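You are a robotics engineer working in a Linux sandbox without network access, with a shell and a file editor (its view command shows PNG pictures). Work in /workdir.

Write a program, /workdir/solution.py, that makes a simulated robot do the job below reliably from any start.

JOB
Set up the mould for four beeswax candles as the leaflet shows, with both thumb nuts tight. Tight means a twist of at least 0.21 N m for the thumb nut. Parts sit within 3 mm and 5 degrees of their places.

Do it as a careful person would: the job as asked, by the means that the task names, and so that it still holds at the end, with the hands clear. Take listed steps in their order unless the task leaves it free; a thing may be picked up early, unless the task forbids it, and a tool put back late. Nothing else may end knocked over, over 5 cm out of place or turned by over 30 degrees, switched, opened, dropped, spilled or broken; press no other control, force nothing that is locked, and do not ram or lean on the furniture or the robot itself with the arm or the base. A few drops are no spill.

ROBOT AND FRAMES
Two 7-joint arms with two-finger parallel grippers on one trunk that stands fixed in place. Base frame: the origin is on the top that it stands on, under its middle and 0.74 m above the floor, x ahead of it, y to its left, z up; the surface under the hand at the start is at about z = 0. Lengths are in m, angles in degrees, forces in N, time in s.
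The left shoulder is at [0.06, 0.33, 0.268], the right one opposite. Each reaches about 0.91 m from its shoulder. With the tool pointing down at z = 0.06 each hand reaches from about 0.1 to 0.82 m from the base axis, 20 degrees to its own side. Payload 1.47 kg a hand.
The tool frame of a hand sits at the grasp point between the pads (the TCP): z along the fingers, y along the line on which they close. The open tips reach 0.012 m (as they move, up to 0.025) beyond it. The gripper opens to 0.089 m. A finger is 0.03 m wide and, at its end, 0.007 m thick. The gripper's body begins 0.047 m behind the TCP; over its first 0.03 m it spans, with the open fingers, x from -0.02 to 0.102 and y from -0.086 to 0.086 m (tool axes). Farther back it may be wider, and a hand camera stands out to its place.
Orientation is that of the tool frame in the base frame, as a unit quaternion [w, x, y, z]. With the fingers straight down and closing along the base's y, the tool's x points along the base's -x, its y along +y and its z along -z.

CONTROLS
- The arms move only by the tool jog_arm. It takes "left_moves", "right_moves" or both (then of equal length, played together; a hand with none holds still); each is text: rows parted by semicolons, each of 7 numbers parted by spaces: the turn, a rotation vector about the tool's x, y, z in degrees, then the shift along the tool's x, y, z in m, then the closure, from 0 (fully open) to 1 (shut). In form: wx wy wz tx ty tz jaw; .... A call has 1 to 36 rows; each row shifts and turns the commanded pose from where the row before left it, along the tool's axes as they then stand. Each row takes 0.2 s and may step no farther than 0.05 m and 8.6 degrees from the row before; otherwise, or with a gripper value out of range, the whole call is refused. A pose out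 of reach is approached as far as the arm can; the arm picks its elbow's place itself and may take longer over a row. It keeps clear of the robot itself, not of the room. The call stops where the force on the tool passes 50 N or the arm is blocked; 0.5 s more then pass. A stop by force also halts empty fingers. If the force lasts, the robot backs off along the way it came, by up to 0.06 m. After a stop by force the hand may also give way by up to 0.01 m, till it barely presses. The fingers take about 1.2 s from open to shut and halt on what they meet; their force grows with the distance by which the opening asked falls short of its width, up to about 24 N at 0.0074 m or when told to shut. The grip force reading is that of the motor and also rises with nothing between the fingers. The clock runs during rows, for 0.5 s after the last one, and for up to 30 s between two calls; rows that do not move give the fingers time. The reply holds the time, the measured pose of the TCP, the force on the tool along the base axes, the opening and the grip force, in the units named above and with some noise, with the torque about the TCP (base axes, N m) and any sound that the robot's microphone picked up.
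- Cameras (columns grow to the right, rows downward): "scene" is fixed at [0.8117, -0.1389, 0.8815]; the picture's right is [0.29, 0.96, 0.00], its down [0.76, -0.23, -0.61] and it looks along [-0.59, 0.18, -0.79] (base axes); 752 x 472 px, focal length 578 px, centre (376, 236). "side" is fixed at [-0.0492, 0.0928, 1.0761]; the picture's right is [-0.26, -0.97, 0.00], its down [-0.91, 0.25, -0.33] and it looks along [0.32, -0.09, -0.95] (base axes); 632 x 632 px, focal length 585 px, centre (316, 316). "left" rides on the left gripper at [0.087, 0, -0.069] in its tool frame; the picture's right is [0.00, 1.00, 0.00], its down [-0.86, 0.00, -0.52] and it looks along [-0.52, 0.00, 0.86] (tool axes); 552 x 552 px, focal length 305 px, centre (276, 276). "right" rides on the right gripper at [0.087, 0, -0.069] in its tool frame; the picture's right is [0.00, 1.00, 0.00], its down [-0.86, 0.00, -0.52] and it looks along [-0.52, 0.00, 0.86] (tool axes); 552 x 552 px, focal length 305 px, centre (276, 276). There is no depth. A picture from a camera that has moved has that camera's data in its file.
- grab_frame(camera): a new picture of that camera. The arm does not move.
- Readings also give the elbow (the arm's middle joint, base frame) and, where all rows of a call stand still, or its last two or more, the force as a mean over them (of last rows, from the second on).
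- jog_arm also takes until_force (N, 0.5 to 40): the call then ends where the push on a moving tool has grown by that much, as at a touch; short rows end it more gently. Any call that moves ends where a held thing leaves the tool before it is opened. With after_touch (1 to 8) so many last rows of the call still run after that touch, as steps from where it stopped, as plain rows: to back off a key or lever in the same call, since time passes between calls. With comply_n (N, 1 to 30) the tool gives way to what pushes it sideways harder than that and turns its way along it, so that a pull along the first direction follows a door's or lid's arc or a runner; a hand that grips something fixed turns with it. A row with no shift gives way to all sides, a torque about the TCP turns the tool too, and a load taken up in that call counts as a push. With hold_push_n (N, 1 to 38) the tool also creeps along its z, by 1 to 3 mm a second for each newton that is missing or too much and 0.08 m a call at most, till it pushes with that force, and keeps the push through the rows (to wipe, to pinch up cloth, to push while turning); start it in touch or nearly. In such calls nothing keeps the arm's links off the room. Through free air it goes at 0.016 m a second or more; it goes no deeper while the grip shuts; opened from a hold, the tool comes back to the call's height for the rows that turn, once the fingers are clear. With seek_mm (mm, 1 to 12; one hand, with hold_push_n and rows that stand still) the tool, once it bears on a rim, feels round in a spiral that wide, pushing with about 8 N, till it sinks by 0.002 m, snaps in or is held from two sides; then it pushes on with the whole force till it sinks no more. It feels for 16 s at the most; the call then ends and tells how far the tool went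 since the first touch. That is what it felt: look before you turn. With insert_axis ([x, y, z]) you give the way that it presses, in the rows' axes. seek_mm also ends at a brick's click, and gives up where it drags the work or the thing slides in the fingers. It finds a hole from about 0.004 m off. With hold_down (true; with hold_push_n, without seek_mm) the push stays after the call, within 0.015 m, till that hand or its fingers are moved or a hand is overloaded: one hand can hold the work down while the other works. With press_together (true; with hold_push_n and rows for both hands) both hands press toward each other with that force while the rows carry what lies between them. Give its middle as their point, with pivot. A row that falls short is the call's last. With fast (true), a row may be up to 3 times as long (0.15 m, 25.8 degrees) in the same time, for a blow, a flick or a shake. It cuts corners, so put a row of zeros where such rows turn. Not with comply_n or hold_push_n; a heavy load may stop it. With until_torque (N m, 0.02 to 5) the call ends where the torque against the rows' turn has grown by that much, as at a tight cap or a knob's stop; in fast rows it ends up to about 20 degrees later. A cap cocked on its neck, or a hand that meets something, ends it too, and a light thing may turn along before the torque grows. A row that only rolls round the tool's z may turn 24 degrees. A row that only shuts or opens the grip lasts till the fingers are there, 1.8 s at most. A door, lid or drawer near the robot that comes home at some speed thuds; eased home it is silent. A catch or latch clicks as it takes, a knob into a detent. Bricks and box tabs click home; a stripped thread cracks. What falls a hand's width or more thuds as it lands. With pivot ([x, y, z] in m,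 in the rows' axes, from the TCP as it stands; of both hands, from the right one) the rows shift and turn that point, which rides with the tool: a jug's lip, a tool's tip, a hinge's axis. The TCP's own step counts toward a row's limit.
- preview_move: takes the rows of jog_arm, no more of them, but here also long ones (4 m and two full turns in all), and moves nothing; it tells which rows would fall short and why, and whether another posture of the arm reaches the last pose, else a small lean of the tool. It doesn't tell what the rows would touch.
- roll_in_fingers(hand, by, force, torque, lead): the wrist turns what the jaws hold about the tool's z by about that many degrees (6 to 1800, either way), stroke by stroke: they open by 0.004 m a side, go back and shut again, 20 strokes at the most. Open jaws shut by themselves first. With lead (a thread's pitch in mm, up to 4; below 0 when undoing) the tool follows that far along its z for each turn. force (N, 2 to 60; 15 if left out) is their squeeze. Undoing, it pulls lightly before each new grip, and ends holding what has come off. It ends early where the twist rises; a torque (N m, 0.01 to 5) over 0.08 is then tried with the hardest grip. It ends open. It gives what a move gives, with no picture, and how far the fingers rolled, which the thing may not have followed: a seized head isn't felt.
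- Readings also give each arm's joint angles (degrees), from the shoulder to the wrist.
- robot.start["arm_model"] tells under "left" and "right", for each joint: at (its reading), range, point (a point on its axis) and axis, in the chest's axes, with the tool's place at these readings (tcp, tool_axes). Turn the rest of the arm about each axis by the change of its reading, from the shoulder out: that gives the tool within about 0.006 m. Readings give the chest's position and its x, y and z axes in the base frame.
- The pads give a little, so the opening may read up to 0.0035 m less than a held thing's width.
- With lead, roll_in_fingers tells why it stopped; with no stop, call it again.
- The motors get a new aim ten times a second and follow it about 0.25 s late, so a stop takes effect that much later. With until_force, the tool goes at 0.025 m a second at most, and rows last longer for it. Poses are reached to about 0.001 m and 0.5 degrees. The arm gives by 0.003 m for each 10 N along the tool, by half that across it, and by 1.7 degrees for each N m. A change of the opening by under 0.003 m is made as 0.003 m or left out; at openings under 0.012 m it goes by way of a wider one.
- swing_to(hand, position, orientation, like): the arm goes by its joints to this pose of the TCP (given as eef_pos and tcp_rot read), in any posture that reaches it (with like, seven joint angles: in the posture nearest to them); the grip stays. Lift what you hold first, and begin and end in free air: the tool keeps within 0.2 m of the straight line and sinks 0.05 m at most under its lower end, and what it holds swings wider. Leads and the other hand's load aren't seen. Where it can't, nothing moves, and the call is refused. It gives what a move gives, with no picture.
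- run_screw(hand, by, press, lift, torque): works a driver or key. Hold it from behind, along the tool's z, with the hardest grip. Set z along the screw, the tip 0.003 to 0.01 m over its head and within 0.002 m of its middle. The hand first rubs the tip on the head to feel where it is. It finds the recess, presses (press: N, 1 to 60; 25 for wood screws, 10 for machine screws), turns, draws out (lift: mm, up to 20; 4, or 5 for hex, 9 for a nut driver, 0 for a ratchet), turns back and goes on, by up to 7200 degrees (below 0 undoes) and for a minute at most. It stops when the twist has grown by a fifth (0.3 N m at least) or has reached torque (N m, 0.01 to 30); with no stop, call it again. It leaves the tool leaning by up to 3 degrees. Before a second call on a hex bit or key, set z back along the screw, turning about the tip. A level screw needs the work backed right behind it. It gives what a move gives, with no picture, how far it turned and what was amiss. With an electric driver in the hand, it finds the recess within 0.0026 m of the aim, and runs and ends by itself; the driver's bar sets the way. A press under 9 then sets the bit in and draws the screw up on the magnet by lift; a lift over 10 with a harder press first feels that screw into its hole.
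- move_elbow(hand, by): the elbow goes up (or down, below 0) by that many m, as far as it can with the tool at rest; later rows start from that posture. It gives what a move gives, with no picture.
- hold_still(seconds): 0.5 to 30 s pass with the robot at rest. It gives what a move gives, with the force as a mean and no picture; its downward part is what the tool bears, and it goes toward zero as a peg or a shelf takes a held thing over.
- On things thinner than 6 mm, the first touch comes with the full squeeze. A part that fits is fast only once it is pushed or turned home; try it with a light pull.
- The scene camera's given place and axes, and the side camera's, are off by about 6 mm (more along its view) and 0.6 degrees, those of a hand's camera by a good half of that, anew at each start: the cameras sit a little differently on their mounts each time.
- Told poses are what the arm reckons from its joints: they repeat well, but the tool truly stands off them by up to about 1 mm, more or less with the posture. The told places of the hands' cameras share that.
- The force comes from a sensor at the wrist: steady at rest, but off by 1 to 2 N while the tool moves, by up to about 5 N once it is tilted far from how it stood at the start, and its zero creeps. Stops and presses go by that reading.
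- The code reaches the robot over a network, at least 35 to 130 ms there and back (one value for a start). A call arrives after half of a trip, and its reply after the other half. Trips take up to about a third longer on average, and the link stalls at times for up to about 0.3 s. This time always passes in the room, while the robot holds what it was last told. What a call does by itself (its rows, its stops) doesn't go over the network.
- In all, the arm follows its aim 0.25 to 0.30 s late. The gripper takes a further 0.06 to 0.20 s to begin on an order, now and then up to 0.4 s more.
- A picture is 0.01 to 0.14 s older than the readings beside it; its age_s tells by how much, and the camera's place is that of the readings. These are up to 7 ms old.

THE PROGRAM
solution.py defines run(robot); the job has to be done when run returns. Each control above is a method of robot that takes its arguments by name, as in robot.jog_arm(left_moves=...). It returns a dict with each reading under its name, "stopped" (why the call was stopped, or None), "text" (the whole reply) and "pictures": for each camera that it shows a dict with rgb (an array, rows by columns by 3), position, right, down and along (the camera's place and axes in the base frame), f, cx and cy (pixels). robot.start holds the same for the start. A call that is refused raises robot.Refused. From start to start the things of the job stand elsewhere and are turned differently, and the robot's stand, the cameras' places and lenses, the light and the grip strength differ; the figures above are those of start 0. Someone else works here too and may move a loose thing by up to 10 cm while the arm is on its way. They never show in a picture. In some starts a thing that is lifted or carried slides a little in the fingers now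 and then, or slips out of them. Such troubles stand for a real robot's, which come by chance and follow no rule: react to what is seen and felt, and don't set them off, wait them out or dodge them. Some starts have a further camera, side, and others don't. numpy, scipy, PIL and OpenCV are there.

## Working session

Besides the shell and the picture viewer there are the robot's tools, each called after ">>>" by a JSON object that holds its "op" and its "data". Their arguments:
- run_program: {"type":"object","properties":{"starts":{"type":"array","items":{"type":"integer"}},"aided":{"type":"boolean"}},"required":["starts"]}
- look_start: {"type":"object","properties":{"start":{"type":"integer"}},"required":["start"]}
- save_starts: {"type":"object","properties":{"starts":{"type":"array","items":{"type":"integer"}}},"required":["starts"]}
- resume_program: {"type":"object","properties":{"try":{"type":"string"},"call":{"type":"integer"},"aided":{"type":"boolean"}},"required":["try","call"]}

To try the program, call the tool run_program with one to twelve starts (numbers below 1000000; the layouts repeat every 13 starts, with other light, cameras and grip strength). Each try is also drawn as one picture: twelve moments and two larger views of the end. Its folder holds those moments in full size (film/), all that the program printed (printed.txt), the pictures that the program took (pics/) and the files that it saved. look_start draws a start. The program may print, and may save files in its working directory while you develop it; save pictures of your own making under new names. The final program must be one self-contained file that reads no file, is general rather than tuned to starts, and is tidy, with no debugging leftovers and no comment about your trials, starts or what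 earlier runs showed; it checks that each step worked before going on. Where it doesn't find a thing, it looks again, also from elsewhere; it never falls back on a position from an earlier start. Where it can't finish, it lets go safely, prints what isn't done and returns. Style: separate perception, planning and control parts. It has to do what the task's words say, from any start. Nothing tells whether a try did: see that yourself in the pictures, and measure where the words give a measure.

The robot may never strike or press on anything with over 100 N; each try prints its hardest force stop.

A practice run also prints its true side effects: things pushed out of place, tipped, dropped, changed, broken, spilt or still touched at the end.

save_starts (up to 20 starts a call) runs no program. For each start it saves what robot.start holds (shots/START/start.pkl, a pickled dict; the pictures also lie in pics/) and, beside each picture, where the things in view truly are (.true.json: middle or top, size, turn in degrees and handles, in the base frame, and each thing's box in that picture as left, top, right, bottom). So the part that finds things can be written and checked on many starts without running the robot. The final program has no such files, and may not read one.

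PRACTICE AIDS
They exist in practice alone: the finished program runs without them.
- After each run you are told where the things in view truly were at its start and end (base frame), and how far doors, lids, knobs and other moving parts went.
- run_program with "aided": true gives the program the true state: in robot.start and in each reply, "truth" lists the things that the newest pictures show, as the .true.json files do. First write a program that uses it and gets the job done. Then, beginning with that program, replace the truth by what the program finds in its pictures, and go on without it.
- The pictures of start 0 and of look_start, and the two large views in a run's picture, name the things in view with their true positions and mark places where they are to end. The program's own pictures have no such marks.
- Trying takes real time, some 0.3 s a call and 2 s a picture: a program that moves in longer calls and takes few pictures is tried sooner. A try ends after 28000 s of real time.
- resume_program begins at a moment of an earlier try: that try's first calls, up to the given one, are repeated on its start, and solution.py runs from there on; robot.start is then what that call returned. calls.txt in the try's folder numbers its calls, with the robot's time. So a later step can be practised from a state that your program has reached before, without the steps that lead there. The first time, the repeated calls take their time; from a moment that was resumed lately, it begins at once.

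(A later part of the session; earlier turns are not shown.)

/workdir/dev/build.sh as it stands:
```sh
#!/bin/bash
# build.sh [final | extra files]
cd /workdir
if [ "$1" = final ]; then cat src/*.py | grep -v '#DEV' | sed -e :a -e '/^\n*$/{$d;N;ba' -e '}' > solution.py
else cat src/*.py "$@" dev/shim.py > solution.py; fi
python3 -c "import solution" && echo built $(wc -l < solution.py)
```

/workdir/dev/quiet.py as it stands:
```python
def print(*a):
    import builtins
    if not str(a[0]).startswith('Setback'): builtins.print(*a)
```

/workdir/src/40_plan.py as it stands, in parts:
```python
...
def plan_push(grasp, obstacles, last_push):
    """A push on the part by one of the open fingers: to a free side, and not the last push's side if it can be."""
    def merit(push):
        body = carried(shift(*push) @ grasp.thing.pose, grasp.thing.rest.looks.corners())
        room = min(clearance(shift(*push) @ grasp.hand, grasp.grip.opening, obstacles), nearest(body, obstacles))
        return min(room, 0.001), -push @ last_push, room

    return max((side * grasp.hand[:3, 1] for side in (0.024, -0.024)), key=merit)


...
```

```bash
cd /workdir; sed -i 's/for side in (0.024, -0.024)), key=merit/for side in (0.032, -0.032)), key=merit/' src/40_plan.py; cat src/30_vision.py src/35_find.py
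```

```text
# ======================================================================================
# Perception: pictures, and the fitting of shapes to their edges
# ======================================================================================
CAMERA_AXES = unit(np.array([[0, 1, 0], [-0.856, 0, -0.517], [-0.517, 0, 0.856]])).T
CAMERA_MOUNT = pose_of((0.0867, 0, -0.069), CAMERA_AXES)
GRIPPER_BODY_ROW = 475
REMAP_ROWS = 30000
RED = np.array([0.7, -0.7, 0], np.float32)


def sample(image, pixels):
    """Bilinear samples at an array of (column, row) pairs that has two leading axes."""
    batches = np.array_split(np.asarray(pixels, np.float32), len(pixels) // REMAP_ROWS + 1)
    return np.concatenate([cv2.remap(image, batch[..., 0], batch[..., 1], cv2.INTER_LINEAR) for batch in batches])


def edge_field(image, faint):
    """Edge directions as (cos, sin) of the doubled normal angle; long at clear edges."""
    image = cv2.GaussianBlur(image, (0, 0), 0.8)
    gx, gy = (cv2.Sobel(image, cv2.CV_32F, *order) / 8 for order in ((1, 0), (0, 1)))
    xx, yy, xy = (gx * gx).sum(2), (gy * gy).sum(2), (gx * gy).sum(2)
    nearby = cv2.GaussianBlur(xx + yy, (0, 0), 2.0)
    return np.dstack([xx - yy, 2 * xy]) / (0.5 * (xx + yy) + 0.5 * nearby + faint ** 2)[..., None]


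class View:
    """A picture of a hand's camera, with the hand's pose and the pixels that its fingers leave free."""

    def __init__(self, picture, tcp, opening, camera):
        left, _, right = np.linalg.svd(np.column_stack([picture[k] for k in ('right', 'down', 'along')]))
        self.hand = pose_of(tcp, left @ right @ CAMERA_AXES.T)
        self.camera = camera
        self.focal = float(picture['f'])
        self.centre = np.array([picture['cx'], picture['cy']], np.float32) - 0.5
        self.image = picture['rgb'].astype(np.float32)
        self.tones = np.log(self.image + 12)
        self.free = self._free_pixels(opening)
        self.field = edge_field(self.tones, 0.03) * self.free[..., None]

    def _free_pixels(self, opening):
        free = np.zeros(self.image.shape[:2], np.uint8)
        free[3:GRIPPER_BODY_ROW, 3:-3] = 1
        inner, tip = opening / 2 - 0.0003, finger_reach(opening) + 0.001
        pad = [(0.015, inner, tip), (0.015, inner + 0.008, tip), (0.015, inner + 0.014, tip - 0.012),
               (0.015, inner, tip - 0.05), (0.015, inner + 0.017, tip - 0.05)]
        link = [(0.016, inner + 0.002, tip - 0.036), (0.016, inner + 0.021, tip - 0.03),
                (0.02, 0.009, -0.047), (0.02, inner / 2 + 0.05, -0.047)]
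        for corners in (pad, link):
            for side in (-1, 1):
                points = np.vstack([np.array(corners) * (x, side, 1) for x in (-1, 1)])
                pixels = self.pixels(carried(inverse(self.camera.mount), points))
                cv2.fillConvexPoly(free, cv2.convexHull(np.rint(pixels).astype(np.int32)), 0)
        return free.astype(np.float32)

    @property
    def eye(self):
        return self.hand @ self.camera.mount

    def moved(self, change):
        """The same picture, as if the hand had stood elsewhere by that change."""
        return self._changed(hand=change @ self.hand)

    def without(self, shape, pose):
        """The same picture, leaving out what a shape at that pose hides."""
        covered = np.zeros_like(self.free)
        for piece in [shape] + shape.windows:
            hull = cv2.convexHull(np.rint(self.project(carried(pose, piece.corners()))).astype(np.int32))
            cv2.fillConvexPoly(covered, hull, int(piece is shape))
        covered = cv2.dilate(covered, np.ones((7, 7)))
        return self._changed(free=self.free * (1 - covered), field=self.field * (1 - covered)[..., None])

    def blurred(self, pixels):
        return self._changed(field=cv2.GaussianBlur(self.field, (0, 0), pixels)) if pixels else self

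    def _changed(self, **fields):
        view = object.__new__(View)
        view.__dict__.update(self.__dict__, **fields)
        return view

    def pixels(self, camera_points):
        return camera_points[..., :2] / np.maximum(camera_points[..., 2:], 0.005) * self.focal + self.centre

    def project(self, points):
        return self.pixels(carried(inverse(self.eye), points))

    def shows(self, pixels):
        return sample(self.free, pixels[None])[0] > 0.99

    def outline(self, shape, pose):
        """The shape's visible edge points in its own frame, their pixels and outward normals."""
        relative = inverse(self.eye) @ pose
        points, tangents, outward = shape.edges(inverse(relative)[:3, 3])
        pixels, ahead, outside = (self.pixels(carried(relative, points + 1e-4 * step))
                                  for step in (0, tangents, outward))
        normals = unit((ahead - pixels)[:, ::-1] * (1, -1))
        normals *= np.where((normals * (outside - pixels)).sum(1) < 0, -1, 1)[:, None]
        return points, pixels, normals

    def support(self, camera_points, normals):
        """For each row of points, the sum of the edges' strengths across the normals there."""
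        found, (nx, ny) = sample(self.field, self.pixels(camera_points)), normals.T
        return found[..., 0] @ (nx * nx - ny * ny) + found[..., 1] @ (2 * nx * ny)

    def nearest_edges(self, pixels, normals, reach, tint=None):
        """Where the picture's edges cross the normals, and which of them were found."""
        steps = np.arange(-reach - 2, reach + 2.01, 0.25)
        lines = pixels[:, None] + steps[:, None] * normals[:, None]
        across = normals[:, None, ::-1] * (0.8, -0.8)
        profiles = sum(sample(self.image, lines + k * across) for k in (-1, 0, 1)) / 3
        slopes = 4 * gaussian_filter1d(profiles, 2.5, axis=1, order=1, mode='nearest')
        slopes = np.linalg.norm(slopes, axis=2) if tint is None else np.maximum(-slopes @ tint, 0)
        peaks = (slopes == maximum_filter(slopes, (1, 3))) & (np.abs(steps) <= reach)
        best = np.clip((peaks * slopes * np.exp(-0.6 * (steps / reach) ** 2)).argmax(1), 1, len(steps) - 2)
        rows = np.arange(len(pixels))
        before, peak, after = (slopes[rows, best + k] for k in (-1, 0, 1))
        offsets = steps[best] + np.clip((before - after) / np.minimum(before - 2 * peak + after, -1e-6), -2, 2) / 8
        edges = pixels + offsets[:, None] * normals
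        return edges, peaks[rows, best] & (peak > 2.5) & self.shows(edges)


class Camera:
    """Where a hand's camera sits in the tool frame."""

    def __init__(self):
        self.mount = CAMERA_MOUNT


def agreement(shape, pose, views, trials=None, blur=0):
    """How well the pictures' edges bear out the shape at each trial pose near the given one."""
    poses = pose[None] if trials is None else trials
    total, count = np.zeros(len(poses)), 0
    for view in views:
        points, pixels, normals = view.outline(shape, pose)
        shown = np.flatnonzero(view.shows(pixels)) if len(points) else []
        if len(shown) < 8:
            continue
        if trials is not None:
            shown = shown[np.linspace(0, len(shown) - 1, min(len(shown), 160)).astype(int)]
        relative = (inverse(view.eye) @ poses).astype(np.float32)
        placed = points[shown].astype(np.float32) @ relative[:, :3, :3].transpose(0, 2, 1) + relative[:, None, :3, 3]
        total += view.blurred(blur).support(placed, normals[shown])
        count += len(shown)
    scores = total / max(count, 1)
    return scores[0] if trials is None else scores


def search(shape, pose, views, spans, about=None):
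    """The pose within the spans (three shifts, three turns) that agrees best with the pictures."""
    about = pose[:3, 3] if about is None else about
    spans, random = np.array(spans, float), np.random.default_rng(0)
    stages = [(1.5, 0.12), (0.8, 0.05), (0, 0.02), (0, 0)]
    if np.count_nonzero(spans) > 3:
        stages = [(3, 0.3), (2.5, 0.2), (2, 0.15), (1.2, 0.08)] + stages[1:]
    steps = random.uniform(-1, 1, (4000, 6)) * spans
    steps[:500] *= np.linspace(0, 0.5, 500)[:, None]
    middle = pose
    for blur, spread in stages:
        trials = nudges(steps, about) @ pose
        order = np.argsort(-agreement(shape, middle, views, trials, blur))[:40]
        best, middle = steps[order], trials[order[0]]
        steps = np.clip(np.repeat(best, 30, 0) + random.normal(size=(1200, 6)) * spans * spread, -spans, spans)
        steps[:40] = best
    return middle


def match_edges(shape, placed, leeway, views, reaches, tint=None):
    """Robust least squares on the edges; placed(x, view) is the shape's pose in the camera's frame."""
    leeway = np.array(leeway, float)
    x = np.zeros(len(leeway))
    for reach in reaches:
        matches = []
        for view in views:
            points, pixels, normals = view.outline(shape, view.eye @ placed(x * leeway, view))
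            if len(points):
                edges, found = view.nearest_edges(pixels, normals, reach, tint)
                matches.append((view, points[found], edges[found], normals[found]))

        def misses(x):
            return np.concatenate([[]] + [
                ((view.pixels(carried(placed(x * leeway, view), points)) - edges) * normals).sum(1)
                for view, points, edges, normals in matches])

        slopes = np.column_stack([(misses(x + 1e-3 * step) - misses(x)) / 1e-3 for step in np.eye(len(x))])
        for _ in range(5):
            errors = misses(x)
            weighted = slopes.T / (1 + (errors / (0.2 * reach)) ** 2)
            x = x - np.linalg.solve(weighted @ slopes + np.eye(len(x)), weighted @ errors + x)
    return x * leeway


def refine(shape, pose, views, leeway, about=None, reaches=(2.5, 1.5, 1.5), tint=None):
    """The pose, moved to fit the edges; the leeway (three shifts, three turns) is its doubt."""
    about = pose[:3, 3] if about is None else about
    step = match_edges(shape, lambda x, view: inverse(view.eye) @ nudges(x, about)[0] @ pose,
                       leeway, views, reaches, tint)
    return nudges(step, about)[0] @ pose


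def calibrate(camera, foot, views):
    """Corrects the camera's mount from views of the plugs from all sides; returns the foot's pose."""
    def placed(x, view):
        return inverse(view.eye @ nudges(x[6:], np.zeros(3))[0]) @ foot @ nudges(x[:6], np.zeros(3))[0]

    leeway = [0.02, 0.02, 0.0002, 0, 0, 5] + [0.005] * 3 + [1] * 3
    x = match_edges(PLUGS, placed, leeway, views, (14, 10, 6, 3, 2, 2), RED)
    camera.mount = camera.mount @ nudges(x[6:], np.zeros(3))[0]
    return foot @ nudges(x[:6], np.zeros(3))[0]


# ======================================================================================
# Perception: finding the parts
# ======================================================================================
MAP_PIXEL = 1.25 * MM


def likeness(tones, hue):
    misses = (tones[..., 0] - tones[..., 1] - hue[0]) ** 2 + (tones[..., 1] - tones[..., 2] - hue[1]) ** 2
    return np.exp(-(misses / 0.24 ** 2) ** 1.5)


def hue_shown(shape, pose, views):
    """The share of the shape's patches that have its hue in the pictures."""
    if shape.hue is None:
        return 1.0
    shares = []
    for view in views:
        pixels = view.project(carried(pose, shape.patches))
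        shares.extend(likeness(sample(view.tones, pixels[None])[0], shape.hue)[view.shows(pixels)])
    return np.mean(shares) if shares else 0.0


def level_map(views, corner, size, level, hue):
    """Edges and likeness to a hue on a level plane, as all the pictures show it together."""
    grid = np.stack(np.meshgrid(np.arange(size[0]), np.arange(size[1]), [0]), -1)[:, :, 0] * MAP_PIXEL
    total, count = np.zeros((size[1], size[0], 3), np.float32), 0
    for view in views:
        pixels = view.project(grid + (*corner, level))
        tones, shown = sample(view.tones, pixels), cv2.erode(sample(view.free, pixels), np.ones((5, 5)))
        tinted = likeness(tones, hue) if hue else 0 * shown
        total += np.dstack([edge_field(tones, 0.03), tinted]) * shown[..., None]
        count += shown
    return cv2.GaussianBlur(total / np.maximum(count, min(len(views), 1.3))[..., None], (0, 0), 0.8)


def level_template(shape, pose, level):
    points, tangents, _ = shape.edges(carried(inverse(pose), 5 * Z))
    points, tangents = carried(pose, points), tangents @ pose[:3, :3].T
    flat = (np.abs(points[:, 2] - level) < 0.005) & (np.abs(tangents[:, 2]) < 0.5)
    points, (tx, ty, _) = points[flat], tangents[flat].T
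    half = int(np.linalg.norm(points[:, :2], axis=1).max() / MAP_PIXEL) + 3
    template = np.zeros((2 * half + 1, 2 * half + 1, 3), np.float32)
    columns, rows = (np.rint(points[:, :2] / MAP_PIXEL).astype(int) + half).T
    np.add.at(template, (rows, columns), np.column_stack([ty * ty - tx * tx, -2 * tx * ty, 0 * tx]) / len(tx))
    if shape.hue:
        columns, rows = (np.rint(carried(pose, shape.patches)[:, :2] / MAP_PIXEL).astype(int) + half).T
        np.add.at(template, (rows, columns, 2), 0.5 / len(rows))
    return template


def candidates(shape, rest, level, yaws, views, middle, span, count):
    """Likely poses of a shape that rests in the given way, within a span of the middle."""
    size = np.rint(2 * np.array(span) / MAP_PIXEL).astype(int)
    corner = np.array(middle[:2]) - span
    templates = [level_template(shape, turn(Z, yaw) @ rest, level) for yaw in yaws]
    margin = len(templates[0]) // 2
    plane = level_map(views, corner - margin * MAP_PIXEL, size + 2 * margin, level, shape.hue)
    scores = np.array([cv2.matchTemplate(plane, template, cv2.TM_CCORR) for template in templates])
    best = scores.max(0)
    rows, columns = np.nonzero(best == maximum_filter(best, 13))
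    order = np.argsort(-best[rows, columns])[:count]
    return [shift(*(corner + MAP_PIXEL * np.array([column, row]))) @ turn(Z, yaws[scores[:, row, column].argmax()]) @ rest
            for row, column in zip(rows[order], columns[order])]


def tinted_spots(hue, views, axes, blur):
    """The points of a grid that show a hue in the pictures, and how clearly each does."""
    grid = np.stack(np.meshgrid(*axes), -1).reshape(len(axes[1]), -1, 3)
    total = count = 0
    for view in views:
        pixels = view.project(grid)
        total += sample(cv2.GaussianBlur(likeness(view.tones, hue), (0, 0), blur) * view.free, pixels)
        count += sample(view.free, pixels)
    shares = total / np.maximum(count, 2)
    return grid[shares > 0.5], shares[shares > 0.5]


def sweep(shape, pose, views, offsets):
    """How well the pictures' edges bear out the shape when it is shifted by each of the offsets."""
    total = np.zeros(len(offsets))
    for view in views:
        points, _, normals = view.outline(shape, pose)
        few = np.linspace(0, len(points) - 1, 40).astype(int)
        placed = np.float32(carried(inverse(view.eye) @ pose, points[few])) + np.float32(offsets @ view.eye[:3, :3])[:, None]
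        total += view.support(placed, normals[few])
    return total


class Thing:
    """A loose part, fitted to the pictures within a span and a tilt of a first guess."""

    def __init__(self, rest, pose, views, span, tilt=0.0):
        self.rest, self.part = rest, rest.part
        about, free = carried(pose, self.part.patches.mean(0)), not rest.racked
        spans = [span, span, span * free, tilt * free, tilt * free, max(rest.yaw_doubt, 0.4 * tilt * free)]
        leeway = [0.002, 0.002, 0.002 * free, 2 * free, 2 * free, min(rest.yaw_doubt, 3)]
        self.pose = refine(rest.looks, search(rest.looks, pose, views, spans, about), views, leeway, about)
        self.edges, self.hue = (np.mean(sorted(score(rest.looks, self.pose, [view]) for view in views)[-2:])
                                for score in (agreement, hue_shown))

    @property
    def certainty(self):
        """1 or more where the pictures prove the part."""
        return self.edges / self.rest.edges * min(1, self.hue / self.rest.hue) ** 2

    @property
    def middle(self):
        return carried(self.pose, self.part.middle)


class Level:
    """A part that rests level, or within a tilt, at one of these heights, and shows best so far above that.

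    The scores for its edges and its hue prove it.
    """

    def __init__(self, part, heights, above, yaw_step=180, edges=0.6, hue=0.6, racked=True, looks=None, tilt=8):
        self.part, self.heights, self.above, self.yaws = part, heights, above, np.arange(0, 180, yaw_step)
        self.edges, self.hue, self.racked, self.tilt = edges, hue, racked, tilt
        self.looks, self.yaw_doubt = looks or part, 1.5 * (yaw_step < 180)

    def things(self, views, middle, span):
        return [Thing(self, pose, views, 0.002 if self.racked else 0.007, self.tilt)
                for height in self.heights
                for pose in candidates(self.looks, shift(z=height), height + self.above, self.yaws,
                                       views, middle, span, 1 if self.yaw_doubt else 6)]


class Tumbled:
    """A round part that may stand, lie or lean in any way, with its patches below a height.

    It is looked for on a grid, at tilts a step apart, and in pictures blurred by so many pixels.
    """
    racked = False

    def __init__(self, part, height, grid, step, most_tilt, blur, edges, hue):
        self.part, self.height, self.grid, self.blur, self.edges, self.hue = part, height, grid, blur, edges, hue
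        self.looks, self.yaw_doubt = GREY_TUBE if part is TUBE else part, 0.6 * step
        self.turns = [turn(Z, yaw) @ turn(Y, tilt) @ shift(*-part.patches.mean(0))
                      for tilt in range(0, most_tilt + 1, step)
                      for yaw in np.linspace(0, 360, round(360 * np.sin(np.radians(tilt)) / step) or 1, endpoint=False)]

    def _guesses(self, views, middle, span):
        """The best place for each tilt in each tile of the area; the likeliest first."""
        axes = [np.arange(-reach, reach, self.grid) + centre for centre, reach in zip(middle, span)]
        spots, shares = tinted_spots(self.looks.hue, views, axes + [np.arange(0.005, self.height, self.grid)], self.blur)
        views, tiles = [view.blurred(self.blur) for view in views], (spots[:, :2] - middle[:2] + span) // 0.135 @ (1, 100)
        guesses = []
        for turned in self.turns:
            above_table = spots[:, 2] + carried(turned, self.part.corners())[:, 2].min() > -0.004
            for tile in np.unique(tiles[above_table]):
                some = above_table & (tiles == tile)
                centre = spots[some].mean(0)
                scores = sweep(self.looks, shift(*centre) @ turned, views, spots[some] - centre) * (1 + shares[some])
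                guesses.append((scores.max(), spots[some][scores.argmax()], turned))
        return sorted(guesses, key=lambda guess: -guess[0])

    def things(self, views, middle, span):
        kept = []
        for _, spot, turned in self._guesses(views, middle, span):
            if all(np.linalg.norm(spot - other) > 0.012 or turned[:3, 2] @ axis < 0.85 for other, axis, _ in kept):
                kept.append((spot, turned[:3, 2], shift(*spot) @ turned))
            if len(kept) == 16:
                break
        things = distinct(Thing(self, pose, views, 1.2 * self.grid, self.yaw_doubt) for _, _, pose in kept)
        return [self._settled(thing, views) for thing in things[:3]]

    def _settled(self, thing, views):
        """The thing with a nut's collar on the side where it shows, and level unless it clearly leans."""
        if self.part is NUT:
            thing = Thing(self, with_collar_shown(thing.pose, views), views, 0.002, 4)
        axis = thing.pose[:3, 2]
        lean = wrapped(angle_between(Z, axis), 90)
        if self.part is PIN or not 2 < abs(lean) < 20:
            return thing
        level = Thing(self, turn(unit(np.cross(axis, Z)), lean, thing.middle) @ thing.pose, views, 0.003)
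        return level if level.edges > thing.edges - 0.08 else thing


def with_collar_shown(pose, views):
    """A nut's pose, turned over if the pictures show its collar on the other side of its disc."""
    def collar(pose):
        facing = [view for view in views if carried(inverse(pose), view.eye[:3, 3])[2] < 0]
        return agreement(NUT_COLLAR, pose, facing) if facing else 0.18

    pose = refine(NUT_DISC, pose, views, [0.002] * 3 + [5] * 3, carried(pose, NUT_DISC.middle))
    trace('collar', round(collar(pose), 2), round(collar(pose @ turn(Y, 180, NUT_DISC.middle)), 2))  #DEV
    return max(pose, pose @ turn(Y, 180, NUT_DISC.middle), key=collar)


def distinct(things):
    """The most certain of the things at each spot, the most certain first."""
    kept = []
    for thing in sorted(things, key=lambda thing: -thing.certainty):
        if not any(other.part is thing.part and np.linalg.norm(other.middle - thing.middle) < 0.02 for other in kept):
            kept.append(thing)
    return kept


RACKED = (Level(TUBE, [BOARD_TOP], 0.080), Level(PIN, [BOARD_TOP], 0.112, edges=0.38, hue=0.4, looks=PIN_HEAD),
          Level(PAN, [RAIL_TOP], 0.004, 1.5, edges=0.7), Level(BAR, [RAIL_TOP], 0.010, 1, edges=0.85),
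          Level(NUT, [BOARD_TOP], 0.014))
ASTRAY = {TUBE: [Tumbled(TUBE, 0.07, 0.005, 15, 90, 3, edges=0.72, hue=0.3),
                 Level(TUBE, [BOARD_TOP], 0.080, edges=0.8, racked=False)],
          NUT: [Tumbled(NUT, 0.135, 0.0025, 18, 180, 1.3, edges=0.57, hue=0.6)],
          PIN: [Tumbled(PIN, 0.15, 0.003, 6, 108, 2, edges=0.56, hue=0.4), RACKED[1]],
          PAN: [Level(PAN, (0, 0.01, 0.02, 0.1), 0.004, 1.5, hue=0.5, racked=False)],
          BAR: [Level(BAR, (0, 0.01, 0.02, 0.112), 0.010, 1, edges=0.8, racked=False),
                Level(BAR, (0, 0.008, 0.016, 0.112), 0.018, 1, edges=0.93, racked=False, looks=BAR_ON_EDGE, tilt=3)]}


def find_things(rests, views, middle, span):
    """Loose parts that rest in these ways within a span of the middle; the most certain first."""
    return distinct(thing for rest in rests for thing in rest.things(views, np.array(middle), span))


def find_bare_foot(views, middle, span):
    """The bare foot, with its x axis towards the robot's right, or None."""
    for pose in candidates(PLUGS, np.eye(4), 0.022, np.arange(-180, 0, 2), views, middle, span, 3):
        if min(hue_shown(PLUGS, pose, views), hue_shown(FOOT, pose, views)) > 0.4:
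            return pose
    return None


def find_leaflet(views):
    """The leaflet that leans in front of the robot, or None."""
    pose, = candidates(LEAFLET, turn(X, 54), 0, np.arange(-120, -60, 1.0), views, (0.5, 0), (0.12, 0.3), 1)
    return pose if hue_shown(LEAFLET, pose, views) > 0.5 else None


def best_fit(fits):
    """The best of some (pose, score) pairs."""
    return max(fits, key=lambda fit: fit[1])


def fit_level(shape, pose, views, span):
    """A level shape's pose within a span of the given one, and how well the pictures bear it out."""
    pose = search(shape, pose, views, [span, span, 0, 0, 0, span / 0.002]) if span else pose
    pose = refine(shape, pose, views, [0.001, 0.001, 0, 0, 0, 0.5])
    return pose, agreement(shape, pose, views)


def find_mould(shapes, foot, views):
    """The foot's pose, from the best fit of the shapes that the mould may have, or None. It may have been pushed away."""
    pose, score = best_fit(fit_level(shape, foot, views, 0.003) for shape in shapes)
    if score < 0.65:
        yaws = heading(foot) + np.arange(-44, 45, 2)
        guesses = candidates(FOOT, np.eye(4), FOOT_TOP, yaws, views, foot[:2, 3], (0.12, 0.12), 5)
        pose, score = best_fit([(pose, score)] + [fit_level(shape, guess, views, 0.008)
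                                                  for guess in guesses for shape in shapes])
    trace('mould', inverse(foot) @ pose, round(score, 2))  #DEV
    return pose if score > 0.55 else None


def is_seated(place, foot, views):
    """Whether the pictures show the part at its place."""
    looks, seat = PIN_HEAD if place.part is PIN else place.part, place.pose(foot)
    poses = [refine(looks, guess, views, [0.001, 0.001, 0.002, 0, 0, 0.5])
             for guess in (seat, search(looks, seat, views, [0.0015, 0.0015, 0, 0, 0, 0.7]))]
    seen, edges = best_fit((pose, agreement(looks, pose, views) - (distance(pose, seat) > 0.003)) for pose in poses)
    hue = hue_shown(looks, seen, views)
    trace('seated', place.part.name, inverse(seat) @ seen, round(edges, 2), round(hue, 2))  #DEV
    return edges > 0.3 and hue > 0.3 if place.part is PIN else edges > 0.65


def between_pads(part, held, pads):
    """The pose that shutting the flat pads gives a part: square to them and midway between them."""
    side = Y * np.sign(held[1, 1]) if part in (PAN, BAR) else Y
    up = unit(held[:3, 2] * (1, 0, 1))
    about = carried(inverse(held), pads) * ((1, 0, 1) if part in (PAN, BAR) else Z)
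    pose = pose_of(rotation=np.column_stack([np.cross(side, up), side, up]))
    return shift(*(carried(held, about) * (1, 0, 1) - carried(pose, about))) @ pose


def find_in_hand(part, held, pads, view):
    """The held part's pose in the tool frame, and how well the picture bears it out.

    One picture hardly tells how far off a pin is, so that may only have slid along itself and turned in the pads.
    """
    views, about, still = [view.moved(inverse(view.hand @ held))], carried(inverse(held), pads), np.eye(4)
    spans, leeway = [0.012, 0, 0.012, 0, 15, 0], [0.002, 0.0005, 0.002, 0.5, 2, 0.5]
    if part is PIN:
        spans, leeway = [0, 0.001, 0.008, 1, 12, 0], [0, 0.0005, 0.002, 0.5, 2, 0]
    guesses, fits = [(still, 0.05), (search(part, still, views, spans, about), 0)], []
    if part in (PAN, BAR):
        guesses += [(search(part, pose, views, [0.003, 0.002, 0.003, 0, 2, 0.7], about), 0) for pose, _ in guesses]
    for pose, favour in guesses:
        pose = refine(part, pose, views, leeway, about)
        if part is PIN:
            pose = refine(part, leaned_to_point(pose, views), views, leeway, about, (1.5, 1.5))
        fits.append((held @ pose, agreement(part, pose, views) + favour))
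    return best_fit(fits)


def leaned_to_point(pose, views):
    """The pin's pose, turned about its head till its point lies where the pictures show it."""
    steps = np.array([[0, aside, 0, 0, lean, 0] for lean in np.arange(-8, 8.01, 0.1) for aside in (-0.0004, 0, 0.0004)])
    trials = nudges(steps, carried(pose, PIN_HEAD.middle)) @ pose
    return trials[np.argmax(agreement(PIN_POINT, pose, views, trials) - 0.01 * np.abs(steps[:, 4]))]


def held_at_height(hand, held, camera, height):
    """The held pin's pose, moved along the camera's line of sight till its point is at the height that was felt."""
    sight = carried(held, PIN_HEAD.middle) - camera.mount[:3, 3]
    return shift(*sight * (height - (hand @ held)[2, 3]) / (hand[2, :3] @ sight)) @ held
```

```bash
cd /workdir; dev/build.sh dev/quiet.py
```

```text
built 1998
```

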